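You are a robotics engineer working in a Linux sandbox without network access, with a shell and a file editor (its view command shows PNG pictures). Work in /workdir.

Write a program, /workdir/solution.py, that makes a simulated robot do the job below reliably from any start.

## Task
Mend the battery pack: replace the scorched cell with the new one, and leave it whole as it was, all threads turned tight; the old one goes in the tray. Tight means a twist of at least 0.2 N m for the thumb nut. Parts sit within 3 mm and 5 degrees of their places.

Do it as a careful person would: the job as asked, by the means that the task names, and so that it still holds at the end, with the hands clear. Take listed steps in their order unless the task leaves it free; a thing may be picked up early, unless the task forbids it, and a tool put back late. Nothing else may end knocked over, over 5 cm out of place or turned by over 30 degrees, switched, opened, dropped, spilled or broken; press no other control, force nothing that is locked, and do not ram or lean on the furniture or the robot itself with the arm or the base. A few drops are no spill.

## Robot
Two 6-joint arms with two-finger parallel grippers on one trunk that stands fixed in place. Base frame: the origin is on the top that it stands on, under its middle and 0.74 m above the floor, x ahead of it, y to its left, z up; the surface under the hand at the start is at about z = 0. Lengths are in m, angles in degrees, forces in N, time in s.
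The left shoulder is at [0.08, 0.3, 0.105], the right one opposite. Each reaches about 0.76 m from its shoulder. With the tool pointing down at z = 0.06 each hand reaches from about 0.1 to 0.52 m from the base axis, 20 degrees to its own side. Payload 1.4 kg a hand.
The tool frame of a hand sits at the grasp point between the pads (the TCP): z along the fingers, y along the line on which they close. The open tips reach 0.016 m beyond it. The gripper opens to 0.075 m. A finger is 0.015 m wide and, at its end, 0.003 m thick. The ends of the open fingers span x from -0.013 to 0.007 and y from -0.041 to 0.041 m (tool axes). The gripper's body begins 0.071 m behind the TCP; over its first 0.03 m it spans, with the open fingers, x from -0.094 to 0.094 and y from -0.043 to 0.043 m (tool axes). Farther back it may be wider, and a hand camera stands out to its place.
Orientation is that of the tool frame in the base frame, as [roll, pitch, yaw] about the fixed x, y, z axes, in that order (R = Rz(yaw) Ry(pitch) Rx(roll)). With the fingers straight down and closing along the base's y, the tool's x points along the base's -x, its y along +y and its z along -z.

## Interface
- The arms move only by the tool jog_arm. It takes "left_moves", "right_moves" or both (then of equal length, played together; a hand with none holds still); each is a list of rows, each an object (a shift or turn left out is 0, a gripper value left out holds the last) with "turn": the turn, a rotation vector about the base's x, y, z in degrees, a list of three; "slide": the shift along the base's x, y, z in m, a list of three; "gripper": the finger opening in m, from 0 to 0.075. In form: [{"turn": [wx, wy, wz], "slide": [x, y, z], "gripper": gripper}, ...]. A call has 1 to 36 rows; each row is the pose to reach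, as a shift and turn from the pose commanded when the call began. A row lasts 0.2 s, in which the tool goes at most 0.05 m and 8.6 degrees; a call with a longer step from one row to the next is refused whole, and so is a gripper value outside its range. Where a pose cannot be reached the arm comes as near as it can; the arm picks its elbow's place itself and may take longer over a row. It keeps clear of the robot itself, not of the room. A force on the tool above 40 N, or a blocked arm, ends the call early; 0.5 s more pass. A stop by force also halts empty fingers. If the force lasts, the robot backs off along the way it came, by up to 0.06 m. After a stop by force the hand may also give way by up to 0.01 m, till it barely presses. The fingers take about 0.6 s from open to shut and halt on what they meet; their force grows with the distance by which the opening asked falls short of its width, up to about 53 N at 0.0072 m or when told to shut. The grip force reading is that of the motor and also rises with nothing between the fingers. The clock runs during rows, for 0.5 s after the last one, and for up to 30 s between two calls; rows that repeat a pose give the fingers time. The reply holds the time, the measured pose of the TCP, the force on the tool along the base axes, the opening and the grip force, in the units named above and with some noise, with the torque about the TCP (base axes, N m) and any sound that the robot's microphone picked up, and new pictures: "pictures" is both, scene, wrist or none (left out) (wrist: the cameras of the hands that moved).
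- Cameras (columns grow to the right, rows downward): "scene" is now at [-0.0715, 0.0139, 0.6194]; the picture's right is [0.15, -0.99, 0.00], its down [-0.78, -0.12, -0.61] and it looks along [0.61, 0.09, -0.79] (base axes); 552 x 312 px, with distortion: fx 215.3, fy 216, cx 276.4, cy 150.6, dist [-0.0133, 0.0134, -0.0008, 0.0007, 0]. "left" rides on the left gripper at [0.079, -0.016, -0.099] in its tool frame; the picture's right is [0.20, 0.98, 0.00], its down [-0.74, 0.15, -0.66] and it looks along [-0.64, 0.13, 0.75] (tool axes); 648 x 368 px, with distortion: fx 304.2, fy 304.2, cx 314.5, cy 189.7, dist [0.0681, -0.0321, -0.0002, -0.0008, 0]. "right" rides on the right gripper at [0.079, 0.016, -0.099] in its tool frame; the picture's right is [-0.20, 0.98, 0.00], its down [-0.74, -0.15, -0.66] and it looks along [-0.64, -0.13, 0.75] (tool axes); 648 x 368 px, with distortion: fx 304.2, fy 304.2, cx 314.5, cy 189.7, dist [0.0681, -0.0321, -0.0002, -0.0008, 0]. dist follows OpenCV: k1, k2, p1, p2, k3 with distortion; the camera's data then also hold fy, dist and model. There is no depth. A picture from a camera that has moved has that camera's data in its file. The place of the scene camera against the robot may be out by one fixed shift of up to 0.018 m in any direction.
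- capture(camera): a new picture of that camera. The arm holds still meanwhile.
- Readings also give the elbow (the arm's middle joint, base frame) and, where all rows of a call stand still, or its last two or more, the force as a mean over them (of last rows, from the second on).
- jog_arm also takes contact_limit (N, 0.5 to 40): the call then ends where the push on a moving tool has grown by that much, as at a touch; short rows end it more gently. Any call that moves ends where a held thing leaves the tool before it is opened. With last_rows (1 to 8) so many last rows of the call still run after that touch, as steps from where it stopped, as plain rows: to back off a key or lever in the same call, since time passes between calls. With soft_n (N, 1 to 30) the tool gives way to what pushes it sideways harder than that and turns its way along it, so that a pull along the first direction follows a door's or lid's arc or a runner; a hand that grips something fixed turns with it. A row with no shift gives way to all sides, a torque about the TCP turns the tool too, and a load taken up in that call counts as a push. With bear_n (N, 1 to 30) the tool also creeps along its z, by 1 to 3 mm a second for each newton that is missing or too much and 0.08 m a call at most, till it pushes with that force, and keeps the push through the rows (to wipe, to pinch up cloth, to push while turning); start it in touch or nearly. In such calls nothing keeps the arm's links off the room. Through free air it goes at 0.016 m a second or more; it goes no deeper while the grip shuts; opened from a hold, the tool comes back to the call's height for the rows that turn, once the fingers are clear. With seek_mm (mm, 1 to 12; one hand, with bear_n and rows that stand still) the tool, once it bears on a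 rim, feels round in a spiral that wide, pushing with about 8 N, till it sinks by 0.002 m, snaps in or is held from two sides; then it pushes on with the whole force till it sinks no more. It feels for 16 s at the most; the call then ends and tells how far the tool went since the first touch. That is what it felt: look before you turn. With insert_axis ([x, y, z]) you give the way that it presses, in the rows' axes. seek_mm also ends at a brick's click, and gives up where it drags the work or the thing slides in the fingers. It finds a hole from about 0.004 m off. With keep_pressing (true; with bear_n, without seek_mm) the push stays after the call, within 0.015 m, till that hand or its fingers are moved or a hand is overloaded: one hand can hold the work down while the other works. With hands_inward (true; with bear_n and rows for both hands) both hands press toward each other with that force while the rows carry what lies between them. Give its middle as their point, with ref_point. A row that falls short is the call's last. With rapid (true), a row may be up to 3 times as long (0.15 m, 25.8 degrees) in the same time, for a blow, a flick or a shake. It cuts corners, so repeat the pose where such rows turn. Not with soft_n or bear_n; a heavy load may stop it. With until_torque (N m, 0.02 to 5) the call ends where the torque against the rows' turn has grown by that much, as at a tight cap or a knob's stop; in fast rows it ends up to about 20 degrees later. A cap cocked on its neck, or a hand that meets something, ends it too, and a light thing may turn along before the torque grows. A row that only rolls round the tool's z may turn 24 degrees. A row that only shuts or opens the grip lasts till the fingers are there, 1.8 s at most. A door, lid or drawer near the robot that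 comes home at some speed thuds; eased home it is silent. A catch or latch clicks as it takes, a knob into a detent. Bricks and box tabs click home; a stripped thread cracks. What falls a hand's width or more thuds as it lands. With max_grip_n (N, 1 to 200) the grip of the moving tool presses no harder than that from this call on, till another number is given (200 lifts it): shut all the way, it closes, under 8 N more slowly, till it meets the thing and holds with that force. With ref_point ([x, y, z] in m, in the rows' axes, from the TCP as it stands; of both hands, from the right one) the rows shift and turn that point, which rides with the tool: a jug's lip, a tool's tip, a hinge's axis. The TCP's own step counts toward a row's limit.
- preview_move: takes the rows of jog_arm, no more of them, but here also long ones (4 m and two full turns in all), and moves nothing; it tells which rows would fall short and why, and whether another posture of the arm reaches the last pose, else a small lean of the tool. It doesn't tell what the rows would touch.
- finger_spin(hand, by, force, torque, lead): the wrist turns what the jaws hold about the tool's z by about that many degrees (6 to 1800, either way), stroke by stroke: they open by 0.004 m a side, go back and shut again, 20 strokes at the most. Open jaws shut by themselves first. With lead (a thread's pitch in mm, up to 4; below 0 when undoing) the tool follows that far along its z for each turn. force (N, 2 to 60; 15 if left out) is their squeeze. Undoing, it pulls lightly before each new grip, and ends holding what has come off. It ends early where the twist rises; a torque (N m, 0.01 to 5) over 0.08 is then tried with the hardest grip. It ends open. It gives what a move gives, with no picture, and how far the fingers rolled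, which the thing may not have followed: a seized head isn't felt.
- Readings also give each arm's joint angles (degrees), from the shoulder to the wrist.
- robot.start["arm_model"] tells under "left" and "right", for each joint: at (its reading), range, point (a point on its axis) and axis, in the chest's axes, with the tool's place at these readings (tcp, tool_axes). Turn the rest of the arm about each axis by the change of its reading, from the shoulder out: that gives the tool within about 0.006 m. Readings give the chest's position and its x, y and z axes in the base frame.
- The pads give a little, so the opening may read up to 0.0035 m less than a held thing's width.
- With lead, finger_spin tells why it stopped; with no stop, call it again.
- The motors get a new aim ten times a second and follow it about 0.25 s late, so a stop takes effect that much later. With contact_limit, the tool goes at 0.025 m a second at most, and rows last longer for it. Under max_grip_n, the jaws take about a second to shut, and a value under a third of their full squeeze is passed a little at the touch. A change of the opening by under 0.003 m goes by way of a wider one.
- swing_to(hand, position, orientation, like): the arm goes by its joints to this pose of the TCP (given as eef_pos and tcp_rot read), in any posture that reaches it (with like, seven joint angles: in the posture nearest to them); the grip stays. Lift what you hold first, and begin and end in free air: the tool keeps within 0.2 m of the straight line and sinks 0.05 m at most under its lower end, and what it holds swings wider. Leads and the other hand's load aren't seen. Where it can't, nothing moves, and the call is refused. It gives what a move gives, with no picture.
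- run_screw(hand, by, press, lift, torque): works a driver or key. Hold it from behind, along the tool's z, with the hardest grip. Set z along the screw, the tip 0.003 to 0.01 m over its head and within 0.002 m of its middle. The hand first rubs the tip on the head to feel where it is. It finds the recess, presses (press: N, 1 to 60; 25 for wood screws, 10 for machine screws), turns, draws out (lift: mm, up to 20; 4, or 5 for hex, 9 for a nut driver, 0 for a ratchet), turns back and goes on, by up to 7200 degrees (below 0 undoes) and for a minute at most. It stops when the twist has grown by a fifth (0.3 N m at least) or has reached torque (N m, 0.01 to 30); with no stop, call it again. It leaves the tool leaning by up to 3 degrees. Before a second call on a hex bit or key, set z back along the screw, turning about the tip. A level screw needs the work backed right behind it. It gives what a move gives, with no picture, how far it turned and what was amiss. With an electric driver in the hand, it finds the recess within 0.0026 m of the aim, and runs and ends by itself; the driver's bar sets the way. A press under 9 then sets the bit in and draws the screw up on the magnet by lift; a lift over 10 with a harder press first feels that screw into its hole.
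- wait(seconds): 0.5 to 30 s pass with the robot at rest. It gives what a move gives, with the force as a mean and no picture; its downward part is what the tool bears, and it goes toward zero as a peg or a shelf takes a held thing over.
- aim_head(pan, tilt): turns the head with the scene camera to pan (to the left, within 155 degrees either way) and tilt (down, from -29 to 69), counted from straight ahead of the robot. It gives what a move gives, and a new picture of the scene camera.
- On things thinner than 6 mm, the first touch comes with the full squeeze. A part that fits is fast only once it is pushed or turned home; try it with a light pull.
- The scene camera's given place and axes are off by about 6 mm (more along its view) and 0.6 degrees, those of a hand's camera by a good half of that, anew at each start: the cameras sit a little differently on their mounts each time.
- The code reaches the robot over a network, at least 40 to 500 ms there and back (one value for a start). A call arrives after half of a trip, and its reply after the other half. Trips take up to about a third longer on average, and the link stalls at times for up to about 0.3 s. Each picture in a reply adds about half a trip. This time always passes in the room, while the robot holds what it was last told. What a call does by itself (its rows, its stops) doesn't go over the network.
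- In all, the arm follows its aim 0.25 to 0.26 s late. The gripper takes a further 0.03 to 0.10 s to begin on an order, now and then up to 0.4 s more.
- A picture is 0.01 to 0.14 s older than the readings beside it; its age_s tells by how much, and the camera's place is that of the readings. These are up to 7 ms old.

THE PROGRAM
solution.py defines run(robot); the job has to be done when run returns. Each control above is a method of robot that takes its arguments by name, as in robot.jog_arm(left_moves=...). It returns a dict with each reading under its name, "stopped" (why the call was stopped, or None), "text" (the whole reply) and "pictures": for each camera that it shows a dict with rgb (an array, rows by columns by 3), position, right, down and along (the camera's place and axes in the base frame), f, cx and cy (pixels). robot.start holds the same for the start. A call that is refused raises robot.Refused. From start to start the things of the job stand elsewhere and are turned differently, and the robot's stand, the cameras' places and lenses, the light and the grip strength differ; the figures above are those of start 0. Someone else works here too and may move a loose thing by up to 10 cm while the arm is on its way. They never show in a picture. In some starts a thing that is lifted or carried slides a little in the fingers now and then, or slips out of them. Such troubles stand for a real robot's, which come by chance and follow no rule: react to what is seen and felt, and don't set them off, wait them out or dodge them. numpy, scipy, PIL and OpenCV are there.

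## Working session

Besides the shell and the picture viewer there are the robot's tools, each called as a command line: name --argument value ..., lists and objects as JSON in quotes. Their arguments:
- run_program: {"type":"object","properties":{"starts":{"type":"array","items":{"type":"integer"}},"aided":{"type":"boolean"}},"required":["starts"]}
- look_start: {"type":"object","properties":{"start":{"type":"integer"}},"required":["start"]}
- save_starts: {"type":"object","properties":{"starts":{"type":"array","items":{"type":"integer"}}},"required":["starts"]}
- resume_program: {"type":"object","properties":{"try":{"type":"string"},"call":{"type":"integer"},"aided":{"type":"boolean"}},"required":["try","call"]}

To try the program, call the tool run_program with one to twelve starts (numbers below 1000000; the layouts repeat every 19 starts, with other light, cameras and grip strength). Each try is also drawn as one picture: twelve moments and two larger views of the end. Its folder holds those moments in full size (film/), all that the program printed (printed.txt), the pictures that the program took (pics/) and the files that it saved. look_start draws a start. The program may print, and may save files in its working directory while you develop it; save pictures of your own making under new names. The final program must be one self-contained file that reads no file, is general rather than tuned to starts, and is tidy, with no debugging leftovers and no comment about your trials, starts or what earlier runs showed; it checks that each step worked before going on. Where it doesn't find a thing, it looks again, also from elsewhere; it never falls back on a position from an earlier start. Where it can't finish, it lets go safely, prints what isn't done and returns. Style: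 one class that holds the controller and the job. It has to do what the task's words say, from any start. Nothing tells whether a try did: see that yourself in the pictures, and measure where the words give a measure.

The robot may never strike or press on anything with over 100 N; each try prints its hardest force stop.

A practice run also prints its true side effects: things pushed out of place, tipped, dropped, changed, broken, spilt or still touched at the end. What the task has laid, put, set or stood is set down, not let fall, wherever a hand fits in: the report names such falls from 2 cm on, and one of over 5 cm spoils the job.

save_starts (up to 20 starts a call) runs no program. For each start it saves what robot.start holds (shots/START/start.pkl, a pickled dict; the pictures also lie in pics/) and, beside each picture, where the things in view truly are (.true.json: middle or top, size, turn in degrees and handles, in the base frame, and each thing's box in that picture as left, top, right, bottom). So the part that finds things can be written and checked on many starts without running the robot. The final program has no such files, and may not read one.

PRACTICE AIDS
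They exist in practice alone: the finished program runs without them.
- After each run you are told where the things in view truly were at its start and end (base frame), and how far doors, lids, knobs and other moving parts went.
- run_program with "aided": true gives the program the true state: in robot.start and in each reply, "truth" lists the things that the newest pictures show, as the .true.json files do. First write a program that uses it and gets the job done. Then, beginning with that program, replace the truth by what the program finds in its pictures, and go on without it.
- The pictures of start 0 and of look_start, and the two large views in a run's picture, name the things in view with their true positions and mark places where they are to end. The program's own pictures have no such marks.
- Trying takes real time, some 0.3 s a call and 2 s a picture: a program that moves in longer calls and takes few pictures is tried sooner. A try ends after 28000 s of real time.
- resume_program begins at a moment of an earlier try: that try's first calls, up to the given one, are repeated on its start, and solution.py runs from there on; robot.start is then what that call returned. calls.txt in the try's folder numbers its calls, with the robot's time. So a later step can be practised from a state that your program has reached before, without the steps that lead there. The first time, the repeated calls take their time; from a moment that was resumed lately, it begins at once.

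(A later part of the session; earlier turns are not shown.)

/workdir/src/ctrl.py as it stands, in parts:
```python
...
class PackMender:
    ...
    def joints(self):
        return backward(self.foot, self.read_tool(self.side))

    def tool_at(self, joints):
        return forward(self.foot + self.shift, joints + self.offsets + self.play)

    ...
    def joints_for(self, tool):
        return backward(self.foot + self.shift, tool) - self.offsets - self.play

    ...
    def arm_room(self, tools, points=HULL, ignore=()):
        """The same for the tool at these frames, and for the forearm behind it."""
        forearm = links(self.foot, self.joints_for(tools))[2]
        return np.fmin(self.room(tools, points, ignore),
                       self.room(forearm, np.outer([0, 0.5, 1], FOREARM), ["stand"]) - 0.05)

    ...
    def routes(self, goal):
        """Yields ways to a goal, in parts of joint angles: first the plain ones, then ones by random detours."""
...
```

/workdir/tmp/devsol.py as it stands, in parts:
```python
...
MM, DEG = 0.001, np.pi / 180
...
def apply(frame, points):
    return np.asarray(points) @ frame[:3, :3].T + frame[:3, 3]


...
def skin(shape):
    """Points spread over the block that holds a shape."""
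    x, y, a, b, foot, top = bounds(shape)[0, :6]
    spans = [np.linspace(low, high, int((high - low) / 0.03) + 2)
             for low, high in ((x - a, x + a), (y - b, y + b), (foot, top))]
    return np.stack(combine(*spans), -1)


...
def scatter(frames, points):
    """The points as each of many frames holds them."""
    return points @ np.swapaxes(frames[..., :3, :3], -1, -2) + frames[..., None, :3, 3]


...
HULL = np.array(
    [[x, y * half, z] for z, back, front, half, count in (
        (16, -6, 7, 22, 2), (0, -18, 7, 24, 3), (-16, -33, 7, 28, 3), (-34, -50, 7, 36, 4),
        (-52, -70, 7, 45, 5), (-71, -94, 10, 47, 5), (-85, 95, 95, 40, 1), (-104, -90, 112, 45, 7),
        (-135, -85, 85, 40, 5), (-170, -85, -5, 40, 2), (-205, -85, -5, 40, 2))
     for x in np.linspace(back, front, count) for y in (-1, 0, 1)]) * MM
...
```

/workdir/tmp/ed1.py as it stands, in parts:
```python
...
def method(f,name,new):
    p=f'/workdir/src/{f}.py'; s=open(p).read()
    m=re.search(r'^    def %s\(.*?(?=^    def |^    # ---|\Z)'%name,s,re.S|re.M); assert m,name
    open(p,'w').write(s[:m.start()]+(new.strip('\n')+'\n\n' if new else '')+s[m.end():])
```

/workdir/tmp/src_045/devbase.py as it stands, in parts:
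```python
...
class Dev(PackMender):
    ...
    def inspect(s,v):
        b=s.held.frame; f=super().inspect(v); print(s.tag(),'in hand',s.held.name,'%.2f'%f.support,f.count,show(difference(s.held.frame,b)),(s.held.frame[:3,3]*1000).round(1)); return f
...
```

```bash
cd /workdir; sed -n 280,545p src/job.py
```

```text
        name = self.held.name
        self.release(wider)
        self.things[name].frame = place

    def park(self, *later):
        """Sets the held thing down, as it hangs, on a free place of the bench."""
        axis = (self.tool() @ self.held.frame)[2, :3]
        tilt = turned(Y, np.round(np.arctan2(-axis[0], axis[2]) / (np.pi / 2)) * np.pi / 2)
        self.set_down(self.bench_place(tilt, *later))
        self.rise(0.04)

    def take(self, name, shape, grasps):
        """Grips a part that sits in the pack."""
        chosen = grasps[slack(self.joints_for(raised(self.seat(name) @ grasps, 0.035))).argmax()]
        self.hover(lambda: self.eased(raised(self.seat(name) @ chosen, 0.04)), grip=2 * bounds(shape)[0, 3] + 0.014)
        self.move(raised(self.seat(name) @ chosen, 0.004))
        self.watch_pack()
        self.settle(self.seat(name) @ chosen)
        self.hold(name, shape, self.seat(name))

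    def insert(self, turn):
        """Feels the held part, turned so, down into its seat, trying the likeliest spots first, and lets it go."""
        name = self.held.name
        goal, mouth = self.seat(name) @ turn @ inverse(self.held.frame), self.berth(name)[2] * MM
        across = np.arange(-4, 4.1, 0.25) * MM
        spots = np.stack(combine(across, across, [0], [0], [0], np.linspace(-1.5, 1.5, 13) * DEG), -1)
        chance = np.exp(-np.linalg.norm(spots * [1, 1, 0, 0, 0, 0.2], axis=1) / MM)
        scale = [1, 1, 0, 0, 0, 0.15 * (name == "lid")]
        for _ in range(12):
            aim = nudged(goal, spots[chance.argmax()])
            self.move(raised(aim, mouth + 4 * MM), pace=0.008)
            self.settle(raised(aim, mouth + 4 * MM), 0.5 * MM)
            self.move(raised(aim, mouth - 8 * MM), pace=0.003, touch=True)
            reached = difference(self.tool(), goal)
            if reached[2] < mouth - 4.5 * MM:
                break
            chance *= 1 - 0.95 * np.exp(-(np.linalg.norm((spots - reached) * scale, axis=1) / (1.1 * MM)) ** 4)
        else:
            self.move(raised(aim, mouth + 8 * MM))
            raise RuntimeError(f"the {name} doesn't go in")
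        goal = nudged(goal, reached * np.sign(scale))
        for sway in (2 * MM, 4 * MM, None):
            self.move(raised(goal, -5 * MM), pace=0.004, touch=True)
            if difference(self.tool(), goal)[2] < 3 * MM:
                self.move(raised(self.tool(), -MM), touch=True)
                return self.release()
            if sway:
                angle = np.arange(1, 17) * np.pi / 4
                ring = shifted(np.cos(angle) * sway, np.sin(angle) * sway) @ raised(self.tool(), -2 * MM)
                self.follow(self.joints_for(ring), touch=True)
        self.move(raised(self.tool(), mouth + 8 * MM - difference(self.tool(), goal)[2]), pace=0.005)
        raise RuntimeError(f"the {name} doesn't go home")

    # ------------------------------------------------------------ the whole pack

    def carry_plan(self, place):
        """The pack's way to a place: the best grasp for it, how far above that the fingers are clear, and the room."""
        step = difference(place, self.pack)
        way = np.array([nudged(self.pack, step * share) for share in np.linspace(0, 1, 9)])
        apart = self.room(way, skin(BASE), ["pack"])
        height, leans, clear = (LID_SEAT + 5, np.arange(-20, 31, 10), 0.04) if "lid" in self.fitted else (23, [0], 0.07)
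        lean, yaw, along = combine(leans, [0, 180], np.arange(-30, 31, 10))
        grasps = grasp(height, lean, yaw, along)
        tools = way[::2, None] @ grasps
        score = self.rate(tools.reshape(-1, 4, 4), ["pack"], clear - 0.005).reshape(5, -1).min(0)
        roll = np.nan_to_num(self.joints_for(tools)[..., 5])
        score[np.ptp(roll, axis=0) > np.pi] = -1
        best = (score.clip(None, 0.02) - 1e-4 * abs(lean) - 1.5e-4 * abs(along)).argmax()
        return grasps[best], clear, min(score[best], apart.min() - min(apart[0], apart[-1], 0.02) + 0.012)

    def carry_pack(self, place):
        """Takes the pack to a place: just clear of the bench while both nuts hold it together, else sliding."""
        chosen, clear, room = self.carry_plan(place)
        if room < 0.003:
            raise RuntimeError("there is no way to carry the pack")
        self.hover(lambda: self.eased(raised(self.pack @ chosen, clear)), grip=0.042)
        self.move(self.pack @ chosen, pace=0.008)
        self.settle(self.pack @ chosen, MM, 1)
        if abs(self.grip(0) - 0.025) > 0.004:
            raise RuntimeError("the fingers missed the pack")
        chosen, lift = inverse(self.pack) @ self.tool(), 0.009 * (max(self.undone) < 100)
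        try:
            if lift:
                self.rise(lift + 0.005, pace=0.004)
                self.settle(raised(self.pack @ chosen, lift), 2 * MM, 1)
            self.move(raised(place @ chosen, lift), pace=0.01)
            if lift:
                self.move(raised(place @ chosen, -0.007), pace=0.003, touch=True)
        finally:
            frame = self.tool() @ inverse(chosen)
            self.pack = flat(*frame[:2, 3], heading(frame))
            self.unsettle(0.005, 3)
        self.release()
        self.rise(clear - 0.005)
        if not self.watch_pack():
            self.seek_pack()

    def work_room(self, places):
        """For each place of the pack, the hand's room while it turns the nuts, and the pack's to slide round them."""
        passing = ["pack", "new cell", "lid", "nut 0", "nut 1"]
        score = np.full(len(places), np.inf)
        for x, turn in zip(*combine(POSTS, [-14, -28])):
            swung = places @ shifted(x * MM) @ turned(Z, turn * DEG) @ shifted(-x * MM)
            score = np.minimum(score, self.room(swung, skin(BASE), passing) + 0.012)
        for x, roll in zip(*combine(POSTS, [0, -110, 110, -55, 55])):
            left = score > 0
            nuts = (places[left] @ shifted(x * MM, 0, (NUT_SEAT + 24) * MM))[:, :3, 3]
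            score[left] = np.minimum(score[left], self.rate(self.over(nuts, roll * DEG), passing, 0.028))
        return score

    def apart_from(self, name, places):
        """How far a loose thing lies from the pack at each of these places."""
        thing = self.things[name]
        return distance(bounds(BASE), scatter(np.linalg.inv(places) @ thing.frame, skin(thing.shape))).min(-1)

    def shift_pack(self, *crowded):
        """Draws the pack to where the wrist can turn both nuts, and well off the loose things named."""
        x, y, turn = combine(*[np.arange(-0.2, 0.21, 0.02)] * 2, np.arange(-60, 61, 15) * DEG)
        places = flat(x + self.pack[0, 3], y + self.pack[1, 3], turn + heading(self.pack))
        ends = scatter(places, np.array([[-0.1, 0, 0], [0.1, 0, 0]]))
        score = np.min([self.work_room(places), self.room(places, skin(BASE), ["pack"]),
                        *(self.apart_from(name, places) - 0.045 for name in crowded)], axis=0).clip(None, 0.03)
        score[~on_bench(ends[..., 0], ends[..., 1]).all(1)] = -1
        order = np.argsort(0.1 * np.hypot(x, y) + 0.008 * abs(turn) - score)
        for place in places[order[score[order] > 0.012]][:300]:
            if self.carry_plan(place)[2] > (0.004 if crowded else 0.008):
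                return self.carry_pack(place)
        raise RuntimeError("there is no better place for the pack")

    def bring_pack_near(self, enough=0.017):
        if self.work_room(self.pack[None])[0] < enough:
            self.shift_pack()

    def put_pack_back(self):
        if np.linalg.norm(difference(self.home, self.pack) * [1, 1, 0, 0, 0, 0.1]) > 0.012:
            self.carry_pack(self.home)

    # ------------------------------------------------------------ the cells

    def stand_up(self, name):
        """Gets a cell to stand on the bench with its frame upright; an inverted one is laid down on the way."""
        for _ in range(4):
            up = self.things[name].frame[2, 2]
            if up > 0.7:
                return
            if up > -0.7:
                self.fetch(name, grasp(8, [-52, 52]), LYING_GRASPS)
            else:
                self.fetch(name, grasp(-8, [-128, 128]), grasp(-18, np.arange(130, 241, 10)))
                self.change_ends(name)
            self.set_down(self.bench_place(UPRIGHT))
            self.rise(0.04)
            self.locate(name)
        raise RuntimeError(f"the {name} doesn't stay standing")

    def change_ends(self, name):
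        """Lays the held cell down and, with the fingers close about it, swings over to its other end."""
        side = np.sign(self.tool()[2, 0])
        grasps = grasp(np.linspace(-8, 8, 13), side * np.linspace(128, 52, 13))
        self.set_down(self.bench_place(turned(Y, side * np.pi / 2), grasps[6:7], grasps[12:]), wider=0.01)
        cell = self.things[name]
        self.follow(self.joints_for(raised(cell.frame, MM) @ grasps))
        self.refine(name)
        self.settle(cell.frame @ grasps[-1], MM)
        self.hold(name, cell.shape, cell.frame)

    def beside_pack(self, tool):
        """The tool shifted out of the row, to the side where it has more room."""
        tools = pose(np.outer([-0.045, 0.045], self.pack[:3, 1])) @ tool
        return tools[self.rate(tools, ["pack"], 0).argmax()]

    def tray_place(self, tool):
        """The best place for a cell in the tray, if the hand gets there in this grasp."""
        x, y, yaw = combine(np.linspace(-0.04, 0.04, 5), np.linspace(-0.026, 0.026, 5), np.arange(0, 360, 15) * DEG)
        places = self.things["tray"].frame @ flat(x, y, yaw, 36.5 * MM)
        score = self.rate(places @ tool, rise=0.045).clip(None, 0.015) - 0.05 * np.hypot(x, y)
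        return places[score.argmax()] if score.max() > 0.003 else None

    def in_tray(self, name):
        place = apply(inverse(self.things["tray"].frame), self.things[name].frame[:3, 3])
        return (np.abs(place[:2]) < TRAY[0, 2:4] - 0.01).all()

    def discard_old_cell(self):
        name = "old cell"
        if name in self.things and self.in_tray(name):
            return
        if name in self.fitted:
            self.take(name, SCORCHED, TOP_GRASPS)
            self.rise(0.032, pace=0.005)
            self.move(self.beside_pack(self.tool()), pace=0.008)
        else:
            self.stand_up(name)
            self.fetch(name, TOP_GRASPS[:1], grasp(18, np.arange(-50, 61, 10)))
        for _ in range(5):
            place = self.tray_place(inverse(self.held.frame))
            if place is None:
                fitting = [tool for tool in grasp(18, np.arange(20, 61, 10)) if self.tray_place(tool) is not None]
                if not fitting:
                    raise RuntimeError("the tray is out of reach")
                self.park(fitting[1:2] or fitting)
                self.fetch(name, np.array(fitting[1:2] or fitting), TOP_GRASPS[:1])
                continue
            self.travel(raised(place, 0.045) @ inverse(self.held.frame))
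            if self.locate("tray"):
                self.set_down(place, 0.045)
                return self.rise(0.04)
        raise RuntimeError("the tray doesn't stay where it is seen")

    def fit_new_cell(self):
        name = "new cell"
        if name in self.fitted:
            return
        self.stand_up(name)
        self.fetch(name, TOP_GRASPS[:1], grasp(18, np.arange(-50, 61, 10)))
        turns = turned(Z, np.array([0, np.pi]))
        turn = turns[slack(self.joints_for(raised(self.seat(name) @ turns, 0.03) @ TOP_GRASPS[0])).argmax()]
        self.hover(lambda: self.beside_pack(raised(self.seat(name) @ turn, 0.032) @ inverse(self.held.frame)))
        self.move(raised(self.seat(name) @ turn, 0.032) @ inverse(self.held.frame), pace=0.008)
        self.watch_pack()
        self.insert(turn)
        self.rise(0.035)

    # ------------------------------------------------------------ the lid: contact board and spacer together

    def take_lid_off(self):
        if "lid" in self.fitted:
            self.take("lid", LID, LID_GRASPS)
            self.rise(0.04, pace=0.004)
            self.park()

    def fit_lid(self):
        if "lid" in self.fitted:
            return
        fitting = slack(self.joints_for(raised(self.seat("lid") @ LID_GRASPS, 0.04))) > 2
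        self.fetch("lid", LID_GRASPS[fitting], grasp(5, *combine(np.arange(-20, 41, 10), [0, 180])))
        self.hover(lambda: self.beside_pack(raised(self.seat("lid"), 0.042) @ inverse(self.held.frame)))
        self.move(raised(self.seat("lid"), 0.04) @ inverse(self.held.frame), pace=0.008)
        self.watch_pack()
        self.insert(UPRIGHT)
        self.rise(0.035)

    # ------------------------------------------------------------ the nuts

    def at_nut(self, post, height, roll):
        """The tool round a nut that stands so many mm above its seat, with the last joint at roll degrees."""
        return self.over(self.on_pack(POSTS[post], NUT_SEAT + 23.5 + height), roll * DEG)

    def nut_height(self, post):
        return np.clip(PITCH * self.undone[post] / 360, 0, THREAD)

    def count_turn(self, post, begin, end):
        """Notes that a nut is turned with the last joint going from one roll to another."""
        yaws = np.unwrap(heading(self.at_nut(post, 0, np.linspace(begin, end, 4))))
        self.undone[post] += 0.992 * (yaws[-1] - yaws[0]) / DEG
        self.fitted[f"nut {post}"] = lifted(NUT, POSTS[post], NUT_SEAT + self.nut_height(post))

    def reach_nut(self, post, roll):
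        """Lowers the open fingers round a nut."""
        self.hover(lambda: self.at_nut(post, 20, roll), grip=0.034)
        self.settle(self.at_nut(post, 20, roll), 3 * MM, 1)
        self.move(self.at_nut(post, self.nut_height(post), roll))
        self.settle(self.at_nut(post, self.nut_height(post), roll), tries=1)

    def keep_to_nut(self, post, roll):
        """Sees that the open fingers stand round a nut, whose pack may have shifted."""
        for _ in range(3):
```

```bash
cd /workdir; sed -n 1,207p src/ctrl.py; cat tmp/fk2/47.txt | cut -c1-200 | head -30; cat tmp/fake.py | head -120
```

```text
def finger_edges(gap):
    """The outline of both fingers' ends as the hand's camera sees it, in the tool's frame."""
    points, ways = [], []
    for side in (-1, 1):
        corners = (FINGER + [0, gap / 2, 0]) * [1, side, 1]
        for first, count in ((0, 30), (1, 5), (3, 16), (4, 24)):
            span = corners[first + 1] - corners[first]
            points.append(corners[first] + np.linspace(0.12, 0.88, count)[:, None] * span)
            ways.append(np.tile(-side * span / np.linalg.norm(span), (count, 1)))
    points = np.vstack(points)
    return Record(points=points, ways=np.vstack(ways),
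                  paints=np.repeat([[TABLE], [BLACK]], len(points), 1))


class PackMender:
    """Drives one arm, by sight of its hand camera, through the exchange of the cell."""

    def __init__(self, robot):
        self.robot, self.reply = robot, robot.start
        self.troubles = RuntimeError, ValueError, robot.Refused
        self.pack = self.home = self.slot = self.held = self.lost = self.aim = None
        self.fitted = {"base": BASE, "lid": lifted(LID, 0, LID_SEAT)}
        self.fitted.update({f"nut {k}": lifted(NUT, x, NUT_SEAT) for k, x in enumerate(POSTS)})
        self.fitted.update({f"cell {k}": lifted(for_slot(CELL, k), x, CELL_SEAT) for k, x in enumerate(SLOTS)})
        self.things, self.surveyed, self.undone = {}, {}, [0, 0]
        self.use("right")

    # ------------------------------------------------------------ the arm

    def use(self, side):
        """Takes this arm as the working one, knowing nothing yet of its errors."""
        self.side, self.foot = side, self.foot_of(side)
        self.offsets, self.play, self.shift = np.zeros(6), np.zeros(6), np.zeros(3)
        ties = np.eye(12)
        ties[6:9, :6] = -levers(self.foot, self.joints(), self.reading("eef_pos"))[:3]
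        sizes = np.r_[np.radians([0.01, 0.8, 0.8, 3, 2, 3]), 0.002, 0.002, 0.002, 0.05, 0.05, 0.5]
        self.doubt = ties @ np.diag(sizes ** 2) @ ties.T
        self.mount = inverse(self.read_tool(side)) @ camera_frame(self.robot.start["pictures"][side])
        self.mount_doubt = np.diag(spread(4, 4, 4, 0.4, 0.4, 0.4) ** 2)

    def foot_of(self, side):
        return np.array(self.reply["chest position"]) + [0.06, 0.3 if side == "left" else -0.3, 0]

    def call(self, control, **arguments):
        self.reply = {**self.reply, **getattr(self.robot, control)(**arguments)}
        return self.reply

    def reading(self, name):
        return self.reply[f"{self.side}_{name}"]

    def read_tool(self, side):
        turn = Rotation.from_euler("xyz", self.reply[f"{side}_tcp_rot"], degrees=True)
        return pose(self.reply[f"{side}_eef_pos"], turn.as_matrix())

    def joints(self):
        return backward(self.foot, self.read_tool(self.side))

    def tool_at(self, joints):
        return forward(self.foot + self.shift, joints + self.offsets + self.play)

    def tool(self):
        """Where the tool truly is, as far as the pictures have told."""
        return self.tool_at(self.joints())

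    def joints_for(self, tool):
        return backward(self.foot + self.shift, tool) - self.offsets - self.play

    def over(self, place, roll):
        """The tool pointing down at places, with the arm's last joint at these angles."""
        yaw = np.arctan2(place[..., 1] - self.foot[1], place[..., 0] - self.foot[0]) - roll
        for _ in range(4):
            yaw = yaw + np.nan_to_num(self.joints_for(pose(place) @ downward(yaw))[..., 5] - roll)
        return pose(place) @ downward(yaw)

    def eased(self, tool):
        """The tool leaned outward about its tip as far as the wrist needs."""
        out = tool[:3, 3] - self.foot
        tools = turned(np.cross(out, Z) / np.hypot(*out[:2]), np.arange(0, 60, 2) * DEG) @ pose(turn=tool[:3, :3])
        tools[:, :3, 3] = tool[:3, 3]
        return tools[np.argmax(slack(self.joints_for(tools)) > 0)]

    def follow(self, *parts, grip=None, touch=False, **options):
        """Plays paths of joint angles, each led by the joints' friction, and openings between them.

        After a path that ends in touch, the next one starts from its aim, not from where the tool is.
        """
        last = aim = self.joints() if self.aim is None else self.aim
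        start, rows = forward(self.foot, last), []
        longest = np.array([0.048, 0.147]) * (3 if options.get("rapid") else 1)
        for part in parts:
            if np.isscalar(part):
                rows.append((rows[-1][0] if rows else np.zeros(6), part))
                continue
            steps = np.diff(part, axis=0, prepend=[last])
            lead = FRICTION * np.tanh(steps * len(part) ** 0.5 / (0.12 * DEG))
            for goal in list(part + lead) + [part[-1] + lead[-1], part[-1]]:
                step = difference(forward(self.foot, goal), forward(self.foot, aim))
                count = int((np.linalg.norm(step.reshape(2, 3), axis=1) / longest).max()) + 1
                rows += [(difference(tool, start), grip)
                         for tool in forward(self.foot, np.linspace(aim, goal, count + 1)[1:])]
                aim, grip = goal, None
            last = part[-1]
        done, self.aim = np.zeros(6), None
        for first in range(0, len(rows), 36):
            moves = []
            for shift, opening in rows[first:first + 36]:
                turn = rotvec(rotation(shift[3:]) @ rotation(done[3:]).T)
                moves.append({"slide": (shift[:3] - done[:3]).tolist(), "turn": (turn / DEG).tolist()})
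                if opening is not None:
                    moves[-1]["gripper"] = opening
            done = shift
            stopped = self.call("jog_arm", **{f"{self.side}_moves": moves}, **options)["stopped"]
            if self.held and self.reading("finger_gap") < self.held.gap - 0.006:
                self.lose()
            if stopped:
                return False
        self.aim = last if touch else None
        return True

    def line(self, begin, end, pace=0.015):
        """Joint angles that take the tool straight from one frame to another."""
        step = difference(end, begin)
        count = int(max(np.linalg.norm(step[:3]) / pace, np.linalg.norm(step[3:]) / (6 * DEG))) + 1
        return self.joints_for(np.array([nudged(begin, step * (k + 1) / count) for k in range(count)]))

    def arc(self, begin, end):
        """Joint angles that lead evenly from one posture to another."""
        tools = forward(self.foot, np.linspace(begin, end, 9))
        steps = np.array([difference(b, a) for a, b in zip(tools, tools[1:])]).reshape(-1, 2, 3)
        count = int(8 * (np.linalg.norm(steps, axis=2) / [0.03, 7 * DEG]).max()) + 1
        return np.linspace(begin, end, count + 1)[1:]

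    def move(self, goal, pace=0.015, **options):
        path = self.line(self.tool(), goal, pace)
        if slack(path).min() < -2:
            raise RuntimeError("a place is out of the arm's reach")
        if not self.follow(path, **options):
            raise RuntimeError(f"the hand was stopped ({self.reply['stopped']})")

    def settle(self, goal, within=0.7 * MM, tries=2):
        """Works off what friction has left between the tool and its goal."""
        for _ in range(tries):
            miss = difference(goal, self.tool())
            if np.linalg.norm(miss[:3]) < within and np.linalg.norm(miss[3:]) < within / 0.08:
                break
            self.move(goal)

    def grip(self, width, force=200):
        self.follow(width, width, max_grip_n=force, touch=self.aim is not None)
        return self.reading("finger_gap")

    # ------------------------------------------------------------ keeping clear

    def obstacles(self):
        """The (shape, frame) bodies that stand on the bench, the robot's own included, by name."""
        bodies = {name: (thing.shape if name == "tray" else bounds(thing.shape), thing.frame)
                  for name, thing in self.things.items()}
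        if "leaflet" in bodies:
            bodies["wall"] = WALL, self.things["leaflet"].frame @ inverse(LEANING)
        return {**bodies, "pack": (bounds(BASE), self.pack), "stand": (STAND, np.eye(4)),
                "idle hand": (IDLE_HAND, self.read_tool("left" if self.side == "right" else "right"))}

    def room(self, frames, points, ignore=()):
        """For each frame, how near the points that it carries come to anything."""
        cloud = scatter(frames, points)
        return np.min([distance(shape, apply(inverse(frame), cloud)).min(-1)
                       for name, (shape, frame) in self.obstacles().items() if name not in ignore], axis=0)

    def arm_room(self, tools, points=HULL, ignore=()):
        """The same for the tool at these frames, and for the forearm behind it."""
        forearm = links(self.foot, self.joints_for(tools))[2]
        return np.fmin(self.room(tools, points, ignore),
                       self.room(forearm, np.outer([0, 0.5, 1], FOREARM), ["stand"]) - 0.05)

    def rate(self, tools, ignore=(), rise=0.025):
        """How well the hand fits in at each of these frames: its room in m, negative if it doesn't."""
        margin = np.minimum(slack(self.joints_for(tools)), slack(self.joints_for(raised(tools, rise))))
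        score = np.full(len(tools), -1.0)
        fits = margin > 1
        fits[fits] = scatter(tools[fits], HULL[HULL[:, 2] < -0.03])[..., 2].min(-1) > 0.008
        score[fits] = self.arm_room(tools[fits], HULL, ignore).clip(None, 0.04) * (margin[fits] / 8).clip(0.5, 1)
        return score

    def routes(self, goal):
        """Yields ways to a goal, in parts of joint angles: first the plain ones, then ones by random detours."""
        start, dice = self.tool(), np.random.default_rng(0)
        heights = (0, 0.05, 0.08, 0.11, 0.14, 0.17, 0.2)
        for detour, height in zip(*combine(range(30), heights)):
            tops = [self.eased(raised(tool, max(0, height - tool[2, 3]))) for tool in (start, goal)]
            high = self.joints_for(np.array(tops))
            middle = self.tool_at(high.mean(0))
            if detour == 0:
                vias = []
            elif detour == 1:
                vias = [self.joints_for(self.eased(pose((tops[0] + tops[1])[:3, 3] / 2, middle[:3, :3])))]
            else:
                vias = [(high.mean(0) + dice.normal(size=6) * np.radians([15, 15, 20, 20, 20, 20])).clip(*LIMITS)]
            stops = [high[0], *vias, high[1]]
            if np.isfinite(stops).all():
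                parts = [self.line(start, tops[0], 0.025)] if height > start[2, 3] else []
                parts += [np.vstack([self.arc(a, b) for a, b in zip(stops, stops[1:])])]
                parts += [self.line(tops[1], goal, 0.025)] if height > goal[2, 3] else []
                if slack(np.vstack(parts)).min() > -2:
                    yield parts

#0 t=0 r=0 MARK choose_arm
#0 t=0 r=0 MARK get_bearings
#1 t=2 r=0 travel to [ 305. -263.  169.] [ 8. -4. 98. 77. -1.  8.] room 24 miss [ 0. -0.  0.  0. -0.  0.]
#2 t=5 r=0 travel to [ 332. -336.  146.] [-11.  -2. 101.  74.  19. -70.] room 47 miss [ 0.  0. -0. -0. -0.  0.]
#3 t=9 r=1 travel to [ 315. -203.  146.] [ 24.  -3. 102.  74. -19.  68.] room 35 miss [-0. -0.  0.  0.  0. -0.]
#3 t=9 r=1 MARK bring_pack_near
#4 t=12 r=6 travel to [ 375. -263.  118.] [ 6. 19. 83. 77.  0.  9.] room 9 miss [ 0.  0. -0. -0.  0. -0.]
#5 t=15 r=6 move [ 374.7 -262.5   78.5] miss [ 0.  0.  0.  0. -0. -0.] F [-0.5, 0.4, 0.2]
#6 t=16 r=6 grip 0.000 tool [ 374.7 -262.5   78.5] F [-0.5, 0.4, 0.2] [0.01, -0.01, -0.01] gap 0.024 0.1
#7 t=18 r=6 move [ 374.7 -262.5   92.5] miss [ 0.  0. -0.  0. -0.  0.] F [-0.5, 0.4, 0.2]
#8 t=19 r=6 move [ 374.7 -262.5   87.5] miss [ 0.  0. -0.  0. -0.  0.] F [-0.5, 0.4, 0.2]
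#9 t=21 r=6 move [ 334.7 -262.5   87.5] miss [0. 0. 0. 0. 0. 0.] F [-0.5, 0.4, 0.2]
#10 t=23 r=6 touch [ 334.7 -262.5   71.5] miss [ 0.  0. -0.  0. -0. -0.] F [-0.5, 0.4, 0.2]
#11 t=24 r=6 grip 0.036 tool [ 334.7 -262.5   71.5] F [-0.5, 0.4, 0.2] [0.01, -0.01, -0.01] gap 0.036000000000000004 0.1
#12 t=26 r=6 move [ 334.7 -262.5  106.5] miss [ 0. -0.  0. -0.  0.  0.] F [-0.5, 0.4, 0.2]
#12 t=26 r=6 MARK stand_up new cell
CLOSE #13 right travel ['hand-pack 3', 'hand-stand -2']
#13 t=32 r=7 travel to [ 131. -156.  118.] [115.   1. 133.  85. -38. -38.] room -3 miss [ 0. -0.  0. -0. -0. -0.]
#14 t=34 r=7 move [ 130.8 -156.    55.7] miss [-0.  0. -0.  0.  0. -0.] F [-0.5, 0.4, 0.2]
#15 t=36 r=7 move [ 130.8 -156.    45.7] miss [ 0. -0. -0.  0.  0.  0.] F [-0.5, 0.4, 0.2]
#16 t=37 r=7 grip 0.000 tool [ 130.8 -156.    45.7] F [-0.5, 0.4, 0.2] [0.01, -0.01, -0.01] gap 0.017 0.1
Trying again: the arm finds no way to a place
#17 t=39 r=10 move [ 130.8 -156.    60.7] miss [ 0.  0.  0. -0. -0.  0.] F [-0.5, 0.4, 0.2]
Trying again: the arm finds no way to a place
#18 t=40 r=12 move [ 130.8 -156.    75.7] miss [-0.  0. -0.  0.  0. -0.] F [-0.5, 0.4, 0.2]
Trying again: the arm finds no way to a place
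#19 t=42 r=14 move [ 130.8 -156.    90.7] miss [ 0.  0. -0.  0. -0.  0.] F [-0.5, 0.4, 0.2]
Trying again: the arm finds no way to a place
#20 t=43 r=16 move [ 130.8 -156.   105.7] miss [ 0.  0. -0.  0.  0. -0.] F [-0.5, 0.4, 0.2]
#21 t=45 r=18 move [ 130.8 -156.   120.7] miss [-0.  0.  0. -0. -0. -0.] F [-0.5, 0.4, 0.2]
# kinematic stand-in: perfect arm, perfect sight; reports the least room on the way
import pickle,sys,json,glob,copy,numpy as np,time
sys.path.insert(0,'/workdir/tmp')
G={}; exec(open('/workdir/tmp/devsol.py').read(),G); globals().update({k:v for k,v in G.items() if k[:2]!='__'})
from map import things
exec('def true_things'+open('/workdir/tmp/lay.py').read().split('def true_things')[1].split('if __name__')[0])
class R:
    class Refused(Exception): pass
    def __init__(s,n):
        s.start=pickle.load(open(f'/workdir/shots/{n}/start.pkl','rb')); s.r=dict(s.start); s.width=0.024
    def jog_arm(s,**k):
        for h in('left','right'):
            if h+'_moves' in k:
                m=k[h+'_moves']; assert len(m)<=36
                s.r[h+'_eef_pos']=(np.array(s.r[h+'_eef_pos'])+m[-1]['slide']).tolist()
                s.r[h+'_tcp_rot']=(Rotation.from_rotvec(m[-1]['turn'],degrees=True)*Rotation.from_euler('xyz',s.r[h+'_tcp_rot'],degrees=True)).as_euler('xyz',degrees=True).tolist()
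                for r in m:
                    if 'gripper' in r: s.r[h+'_finger_gap']=r['gripper'] or s.width
                s.r['time_s']+=0.2*len(m)+0.7
        s.r['stopped']='torque' if k.get('until_torque',0)>0.1 else None; s.r['text']=''; return dict(s.r)
    def capture(s,**k): s.r['stopped']=None; s.r['text']=''; return dict(s.r)
    def wait(s,**k): return s.capture()
seed=int(sys.argv[1]); n=seed%19; T=true_things(n)
if seed>=19:
    dice=np.random.default_rng(seed)
    for k,(sh,F) in list(T.items()): T[k]=sh,nudged(F,dice.normal(size=6)*[.005,.005,0,0,0,(1 if k=='pack' else 3)*DEG])
    for _ in range(100*(seed//19%2==0)):
        F=shifted(*dice.uniform(-.07,.07,2))@T['new cell'][1]
        if F[0,3]>0.11 and min(distance(bounds(sh),apply(inverse(G_),F[:3,3])) for k,(sh,G_) in {**T,'stand':(STAND,np.eye(4))}.items() if k not in('new cell','stand'))>0.045 and distance(STAND,F[:3,3])>0.05: T['new cell']=CELL,F; break
D=Dev; D.fake=1
ok=lambda f: Record(support=1.0,count=999,frame=f)
D.fit_pack=lambda s,v,*a,**k: ok(s.pack); D.save=lambda s:None; D.register=lambda s,*a:None; D.inspect=lambda s,v:None
D.look=lambda s,**k:None; D.sight=lambda s,*a,**k:True; D.scorched_slot=lambda s,v:3
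def survey(s): s.surveyed={k:Record(shape=sh,frame=F,score=1) for k,(sh,F) in T.items()}
D.survey=survey; D.refine=lambda s,n:None; D.came_off=lambda s:True
def hold(s,name,shape,frame):
    s.robot.width=2*bounds(shape)[0,3]-0.001; PackMender.hold(s,name,shape,frame); s.robot.width=0.0245
D.hold=hold
def wp(s,*a):
    f=sys._getframe(1)
    if f.f_code.co_name=='wrench' and f.f_locals['now']>=8+12*(f.f_locals['pieces']>1):
        x=POSTS[f.f_locals['post']]*MM; s.pack=s.pack@shifted(x)@turned(Z,-20*DEG)@shifted(-x)
    return True
D.right_way_round=lambda s,*a:True
D.check_pack=lambda s:s.seek_pack(); D.watch_pack=wp; D.nuts=lambda s,t:None
orig=D.call
def call(s,control,**k):
    if control=='jog_arm' and s.side:
        t0=s.read_tool(s.side); rows=[np.zeros(6)]+[np.r_[r['slide'],np.radians(r['turn'])] for r in k[s.side+'_moves']]
        K=[nudged(t0,r) for r in rows]
        tools=np.array([nudged(a,difference(b,a)*u) for a,b in zip(K,K[1:]) for u in(.33,.67,1)])
        obs={n:(t.shape,t.frame) for n,t in s.things.items()}; obs['pack']=(s.pack_shape(),s.pack); o=s.obstacles(); obs.update({k:o[k] for k in("stand","idle hand","wall")})
        fr=links(s.foot,backward(s.foot,tools)); P=np.array([f[:,:3,3] for f in fr[2:5]]); arm=np.concatenate([P[0]+(P[1]-P[0])*u for u in np.linspace(0,1,8)]+[P[2]])
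        out=[]
        for n,(sh,F) in obs.items():
            for what,cloud,lim in (('hand',scatter(tools,HULL),0.004 if n in('pack','lid','new cell','old cell','nut 0','nut 1') else 0.011),('held',scatter(tools@s.held.frame,outline(s.held.shape,Z,0.01)[0]) if s.held else None,0.004),('arm',arm,0.05)):
                if cloud is None or (what=='arm' and n=='stand'): continue
                d=distance(sh,apply(inverse(F),cloud)).min()
                if d<lim and (len(rows)>3) and (n not in ('pack','lid','new cell','old cell','nut 0','nut 1') and not (n=='tray' and what=='held' and 'old' in s.held.name) or sys._getframe(3).f_code.co_name=='travel'): out.append('%s-%s %.0f'%(what,n,d*1000))
        if out: print('CLOSE #%d'%(s.n+1),s.side,sys._getframe(3).f_code.co_name,out)
    return orig(s,control,**k)
D.call=call
run(R(n))
```

```bash
cd /workdir; pkill xargs; pkill -f fake.py; cat tmp/ed1.py | head -30; nproc; python3 - <<'E'
exec(open('/workdir/tmp/ed1.py').read())
import inspect
print(inspect.signature(method))
E
grep -n "STAND" src/*.py | head; cat src/devbase.py | head -90
```

```text
import re
def sub(f,old,new):
    p=f'/workdir/src/{f}.py'; s=open(p).read(); assert s.count(old)==1,(f,old,s.count(old)); open(p,'w').write(s.replace(old,new))
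def method(f,name,new):
    p=f'/workdir/src/{f}.py'; s=open(p).read()
    m=re.search(r'^    def %s\(.*?(?=^    def |^    # ---|\Z)'%name,s,re.S|re.M); assert m,name
    open(p,'w').write(s[:m.start()]+(new.strip('\n')+'\n\n' if new else '')+s[m.end():])
2
(f, name, new)
src/ctrl.py:162:        return {**bodies, "pack": (bounds(BASE), self.pack), "stand": (STAND, np.eye(4)),
src/shapes.py:81:STAND = np.array([rod(0, 0, 60, 0, 620, BLACK), block(0, 0, 100, 100, 0, 10, BLACK)]


import pickle, time, os, sys
np.set_printoptions(precision=2, suppress=True, linewidth=200)
def show(d): return np.r_[d[:3]*1000,np.degrees(d[3:])].round(1)
class Dev(PackMender):
    def __init__(s, robot):
        s.log=[]; s.views=[]; s.n=0; s.t0=time.time(); s.true=robot.start.get('truth',[])
        super().__init__(robot)
    def call(s, control, **k):
        r=super().call(control, **k); s.n+=1
        extra=[l for l in r['text'].split('\n') if l and not l.startswith(('left_','right_','chest','head','time_s','taken')) and 'joints allow' not in l and 'truth' not in l[:10]]
        if extra or r['stopped']: print('   !!',s.n,r['stopped'],[e[:160] for e in extra])
        s.log.append((s.n,control,k,{a:b for a,b in r.items() if a not in('pictures','text')}))
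        if control=='capture': s.truth()
        return r
    def tag(s): return '#%d t=%.0f r=%.0f'%(s.n,s.reply['time_s'],time.time()-s.t0)
    def st(s,tag=''):
        t=s.tool(); print(s.tag(),tag,'tool',(t[:3,3]*1000).round(1),'F',s.reading('contact_force'),s.reading('ft_torque'),'gap',s.reading('finger_gap'),s.reading('grasp_force'))
    def move(s,g,*a,**k):
        try: super().move(g,*a,**k)
        finally: print(s.tag(),'touch' if k.get('touch') else 'move',(g[:3,3]*1000).round(1),'miss',show(difference(g,s.tool())),'F',s.reading('contact_force'))
    def travel(s,g,**k):
        r=super().travel(g,**k); print(s.tag(),'travel to',(g[:3,3]*1000).round(),np.degrees(s.joints()).round(),'room %.0f'%(s.last_room*1000),'miss',show(difference(g,s.tool()))); return r
    def grip(s,*a,**k):
        r=super().grip(*a,**k); s.st('grip %.3f'%a[0]); return r
    def look(s,*a,**k):
        v=super().look(*a,**k); p=s.reply['pictures'][s.side]
        s.views.append(dict(n=s.n,pic={**p,'rgb':cv2.imencode('.png',p['rgb'])[1]},seen=np.packbits(v.seen),frame=v.frame.copy(),mount=s.mount.copy(),pack=s.pack,joints=s.joints(),gap=s.reading('finger_gap'),side=s.side,truth=s.reply.get('truth'),offsets=s.offsets.copy(),shift=s.shift.copy(),play=s.play.copy(),fitted=dict(s.fitted),things=pickle.loads(pickle.dumps(s.things)),held=pickle.loads(pickle.dumps(s.held))))
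        return v
    def truth(s):
        now=[(t['name'].split()[-1] if t['name']!='scorched cell' else 'old',*[int(round(c*1000)) for c in t['centre']],int(t['yaw']),int(t['tilt'])) for t in s.reply.get('truth',[]) if 'centre' in t]
        known=s.__dict__.setdefault('known',[])
        near=lambda a,b: a[0]==b[0] and max(abs(a[i]-b[i]) for i in(1,2,3,5))<2 and (abs(a[4]-b[4])<3 or a[0] in('cell','old'))
        new=[t for t in now if not any(near(t,k) for k in known)]; known[:]=[k for k in known if not any(k[0]==t[0] and abs(k[1]-t[1])+abs(k[2]-t[2])<12 for t in new)]+new
        if new: print('    truth',' '.join('%s(%d,%d,%d y%d t%d)'%t for t in new))
    def state(s): return {k:v for k,v in s.__dict__.items() if k not in('robot','reply','log','views','t0','marks','troubles')}
    def mark(s,name):
        s.__dict__.setdefault('marks',{})[name]=pickle.dumps(s.state()); print(s.tag(),'MARK',name)
    def save(s): s.mark('end'); pickle.dump(dict(log=s.log,views=s.views,marks=s.marks),open('log.pkl','wb'))
    def attempt(s,step,*a):
        s.mark(' '.join([step.__name__]+list(map(str,a)))); return super().attempt(step,*a)
    def register(s,v,f):
        d=show(difference(f.frame,s.pack)); super().register(v,f)
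        print(s.tag(),'pack %.2f'%f.support,f.count,d,'off',np.degrees(s.offsets[1:]).round(1),'at',(s.pack[:2,3]*1000).round(1),np.degrees(heading(s.pack)).round(1))
    def fit_pack(s,*a,**k):
        f=super().fit_pack(*a,**k)
        if f.support<=0.66: print(s.tag(),'pack poor %.2f'%f.support,f.count,show(difference(f.frame,s.pack)))
        return f
    def inspect(s,v):
        b=s.held.frame; f=super().inspect(v); print(s.tag(),'in hand',s.held.name,'%.2f'%f.support,f.count,show(difference(s.held.frame,b)),(s.held.frame[:3,3]*1000).round(1)); return f
    def refine(s,name):
        b=s.things[name].frame; f=super().refine(name); print(s.tag(),'refine',name,'%.2f'%f.support,f.count,show(difference(f.frame,b))); return f
    def nut(s,tag):
        s.call('capture',camera=s.side); T=s.reply.get('truth',[])
        n=[t for t in T if 'nut' in t['name']]; b=[t for t in T if 'base' in t['name'] or 'board' in t['name']]
        if b: s.byaw=b[0]['yaw']
        if n:
            n=min(n,key=lambda t:np.linalg.norm(np.array(t['centre'])-s.tool()[:3,3]))
            print('>>',tag,'nut z %.1f rel %.0f'%(n['centre'][2]*1000,(n['yaw']-s.byaw+180)%360-180),'base %.0f'%s.byaw,'undone',np.round(s.undone))
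    def wrench(s,post,roll,pieces,place):
        try: r=super().wrench(post,roll,pieces,place); print('>> wrench',post,roll,pieces,'slid',round(r))
        except RuntimeError as e: print('>> wrench',post,roll,str(e)[:70],'stop'); raise
        if s.true: s.nuts('')
        return r
    def watch_pack(s,*a):
        if sys._getframe(1).f_code.co_name=='wrench': t=s.tool(); print('   >',s.tag(),'z %.1f'%(t[2,3]*1000),'F',s.reading('contact_force'),'T',s.reading('ft_torque'),'gap',s.reading('finger_gap'),'across %.0f'%np.degrees(np.arcsin(abs(t[:3,1]@s.pack[:3,1]))))
        return super().watch_pack(*a)
    def nuts(s,tag):
        T={}
        for cam in ('scene',s.side):
            for t in s.robot.capture(camera=cam).get('truth',[]):
                if 'nut' in t['name']: T[int(np.argmin([np.linalg.norm(s.on_pack(x,83)-t['centre']) for x in POSTS]))]=t
                if 'base' in t['name'] or 'board' in t['name'] and 'b' not in T: T['b']=t
            s.n+=1
        if 'b' in T: b=T['b']; print('>>   ',tag,'rel',['%.0f'%((T[k]['yaw']-b['yaw']+180)%360-180) if k in T else '?' for k in(0,1)],'pack',np.round(np.array(b['centre'])*1000),'yaw %.1f tilt %.1f'%(b['yaw'],b['tilt']))
    def came_off(s):
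        r=super().came_off(); print(s.tag(),'came_off',r,'lift %.1f support %.2f'%s.last_off,'undone',np.round(s.undone)); return r
    def sight(s,v,name,span=0.025):
        b=s.things[name].frame; r=super().sight(v,name,span); f=s.last_fit; print(s.tag(),'sight',name,'WIDE'*(not span),r,'%.2f'%f.support,f.count,show(difference(f.frame,b)),'at',(f.frame[:3,3]*1000).round(1)); return r
    def seen_nut(s,f,seat): print('>> nut height %.1f support %.2f'%(difference(f.frame,seat)[2]*1000+THREAD,f.support),f.count)
    def survey(s):
        super().survey(); print(s.tag(),'survey',' '.join('%s %.2f (%d,%d y%d)'%(k,t.score,*t.frame[:2,3]*1000,heading(t.frame)/DEG) for k,t in s.surveyed.items()))
    def scorched_slot(s,v):
        r=super().scorched_slot(v); print('    slot',r,s.last_colours); return r
```

```bash
cd /workdir; cat tmp/mk.py; python3 - <<'E'
exec(open('/workdir/tmp/ed1.py').read())
method('ctrl','way_to','''
    def way_to(self, goal, least=0.0):
        """The route to a goal that keeps best clear; None if it has less room than so much, and than its ends allow."""
        def room(joints):
            tools = self.tool_at(joints)
            return np.minimum(self.arm_room(tools, points), scatter(tools, points)[..., 2].min(-1) + 0.01)

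        points = HULL if self.held is None else np.vstack([HULL, apply(self.held.frame, skin(self.held.shape))])
        at_start, at_goal = room(np.array([self.joints(), self.joints_for(goal)]))
        best = Record(cost=np.inf, room=-np.inf)
        for number, parts in enumerate(self.routes(goal)):
            path = np.vstack([self.joints(), *parts])
            postures = np.linspace(path[:-1], path[1:], 3)[1:]
            rooms = room(postures)
            cost = (30 * np.exp(-rooms / 0.006) + 200 * np.exp(-rooms / 0.002)).sum() + len(path) + 2 * len(parts)
            if cost < best.cost:
                allowed = np.minimum(at_start + 0.03 * np.abs(postures - path[0]).max(-1), at_goal) - 3 * MM
                best = Record(cost=cost, room=rooms[rooms < allowed].min(initial=1), parts=parts)
            if number > 12 and best.room > 0.015:
                break
        return best.parts if best.room >= least else None
''')
E
grep -n "last_room" tmp/mk.py tmp/*.py | head -5; cat tmp/e9.py
```

```text
# mk.py experiment.py [run dir, mark]
import sys,pickle,base64
s=''.join(open(f'/workdir/src/{f}.py').read() for f in('geom','kin','model','shapes','vision','ctrl','job','devbase'))
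def hook(old,new):
    global s
    assert old in s,old
    s=s.replace(old,new+old,1)
hook("        return best.parts if best.room","        self.last_room = best.room\n")
hook("        if found.support > 0.6 and found.count > 25:","        self.last_fit = found\n")
hook("        order = np.argsort(colours)","        self.last_colours = colours\n")
hook("        return lift > 5 and","        self.last_off = (lift, found.support)\n")
hook("            if found.support > 0.7 and difference(found.frame, seat)","            self.seen_nut(found, seat)\n")
if len(sys.argv)>2:
    st=pickle.load(open(sys.argv[2]+'/log.pkl','rb'))['marks'][sys.argv[3]]
    s+='\nimport base64\nSTATE=pickle.loads(base64.b64decode(%r))\n'%base64.b64encode(st); print('resume at call',pickle.loads(st)['n'])
s+=open(sys.argv[1]).read()+'''
def run(robot):
    if 'STATE' not in globals(): s=Dev(robot)
    else:
        s=Dev.__new__(Dev); s.log=[]; s.views=[]; s.t0=time.time(); s.robot,s.reply=robot,robot.start
        s.__dict__.update(STATE); s.troubles=RuntimeError,ValueError,robot.Refused
        if s.side+'_eef_pos' not in s.reply: s.call('wait',seconds=0.5)
    import sys,io; out=sys.stdout
    if not getattr(s,'fake',0): sys.stdout=io.StringIO()
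    try: job(s)
    except Exception:
        import traceback; print(traceback.format_exc())
    finally:
        s.save()
        if sys.stdout is not out:
            text=sys.stdout.getvalue(); sys.stdout=out; open('log.txt','w').write(text)
            print(' | '.join(l[:70] for l in text.split('\\n') if 'Trying' in l or 'Error' in l or 'RESULT' in l or 'Stopped' in l or 'mended' in l)[-300:])
'''
open(__import__('os').environ.get('OUT','/workdir/solution.py'),'w').write(s)
tmp/mk.py:8:hook("        return best.parts if best.room","        self.last_room = best.room\n")
tmp/devbase4.py:24:        r=super().travel(g,**k); print(s.tag(),'travel to',(g[:3,3]*1000).round(),np.degrees(s.joints()).round(),'room %.0f'%(s.last_room*1000),'miss',show(difference(g,s.tool()))); return r
tmp/devsol.py:848:        self.last_room = best.room
tmp/devsol.py:1789:        r=super().travel(g,**k); print(s.tag(),'travel to',(g[:3,3]*1000).round(),np.degrees(s.joints()).round(),'room %.0f'%(s.last_room*1000),'miss',show(difference(g,s.tool()))); return r
tmp/ed3.py:51:s=s.replace('''hook("        if not self.follow(*min(ways","        self.last_room = min(ways, key=lambda way: way[0])[1]\\n")''','''hook("        if not self.follow(*best.parts","        self.last_room = best.room\\n")''')
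def job(s):
    s.mend()
```

```bash
cd /workdir; OUT=tmp/devsol.py python3 tmp/mk.py tmp/e9.py; mkdir -p tmp/fk3; rm -f tmp/fk3/*; time (echo 47 9 28 66 85 104 123 142 8 27 46 65 84 103 | tr ' ' '\n' | xargs -P2 -I{} sh -c 'OMP_NUM_THREADS=1 python3 tmp/fake.py {} > tmp/fk3/{}.txt 2>&1'); for f in tmp/fk3/*.txt; do echo $f $(tail -n1 $f | cut -c1-100) $(grep -h CLOSE $f | grep -v "\['hand-pack [1-4]'\]" | cut -c1-80 | head -3); done
```

```text
tmp/fk3/103.txt The pack is mended.
tmp/fk3/104.txt The pack is mended. CLOSE #50 right take_nut_off ['hand-stand 10'] CLOSE #162 right run_nut_down ['hand-stand 10']
tmp/fk3/123.txt The pack is mended. CLOSE #13 right travel ['hand-stand 8'] CLOSE #17 right travel ['hand-stand -1']
tmp/fk3/142.txt The pack is mended.
tmp/fk3/27.txt The pack is mended.
tmp/fk3/28.txt The pack is mended.
tmp/fk3/46.txt The pack is mended. CLOSE #60 left take_nut_off ['hand-stand 11'] CLOSE #62 left take_nut_off ['hand-stand 11'] CLOSE #64 left take_nut_off ['hand-stand 11']
tmp/fk3/47.txt The pack is mended.
tmp/fk3/65.txt The pack is mended.
tmp/fk3/66.txt The pack is mended. CLOSE #50 right take_nut_off ['hand-stand 10'] CLOSE #162 right run_nut_down ['hand-stand 9']
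tmp/fk3/8.txt The pack is mended.
tmp/fk3/84.txt The pack is mended. CLOSE #59 left take_nut_off ['hand-stand 11'] CLOSE #61 left take_nut_off ['hand-stand 11'] CLOSE #63 left take_nut_off ['hand-stand 11']
tmp/fk3/85.txt The pack is mended.
tmp/fk3/9.txt The pack is mended.
real	2m42.347s
user	4m47.996s
sys	0m16.097s
```

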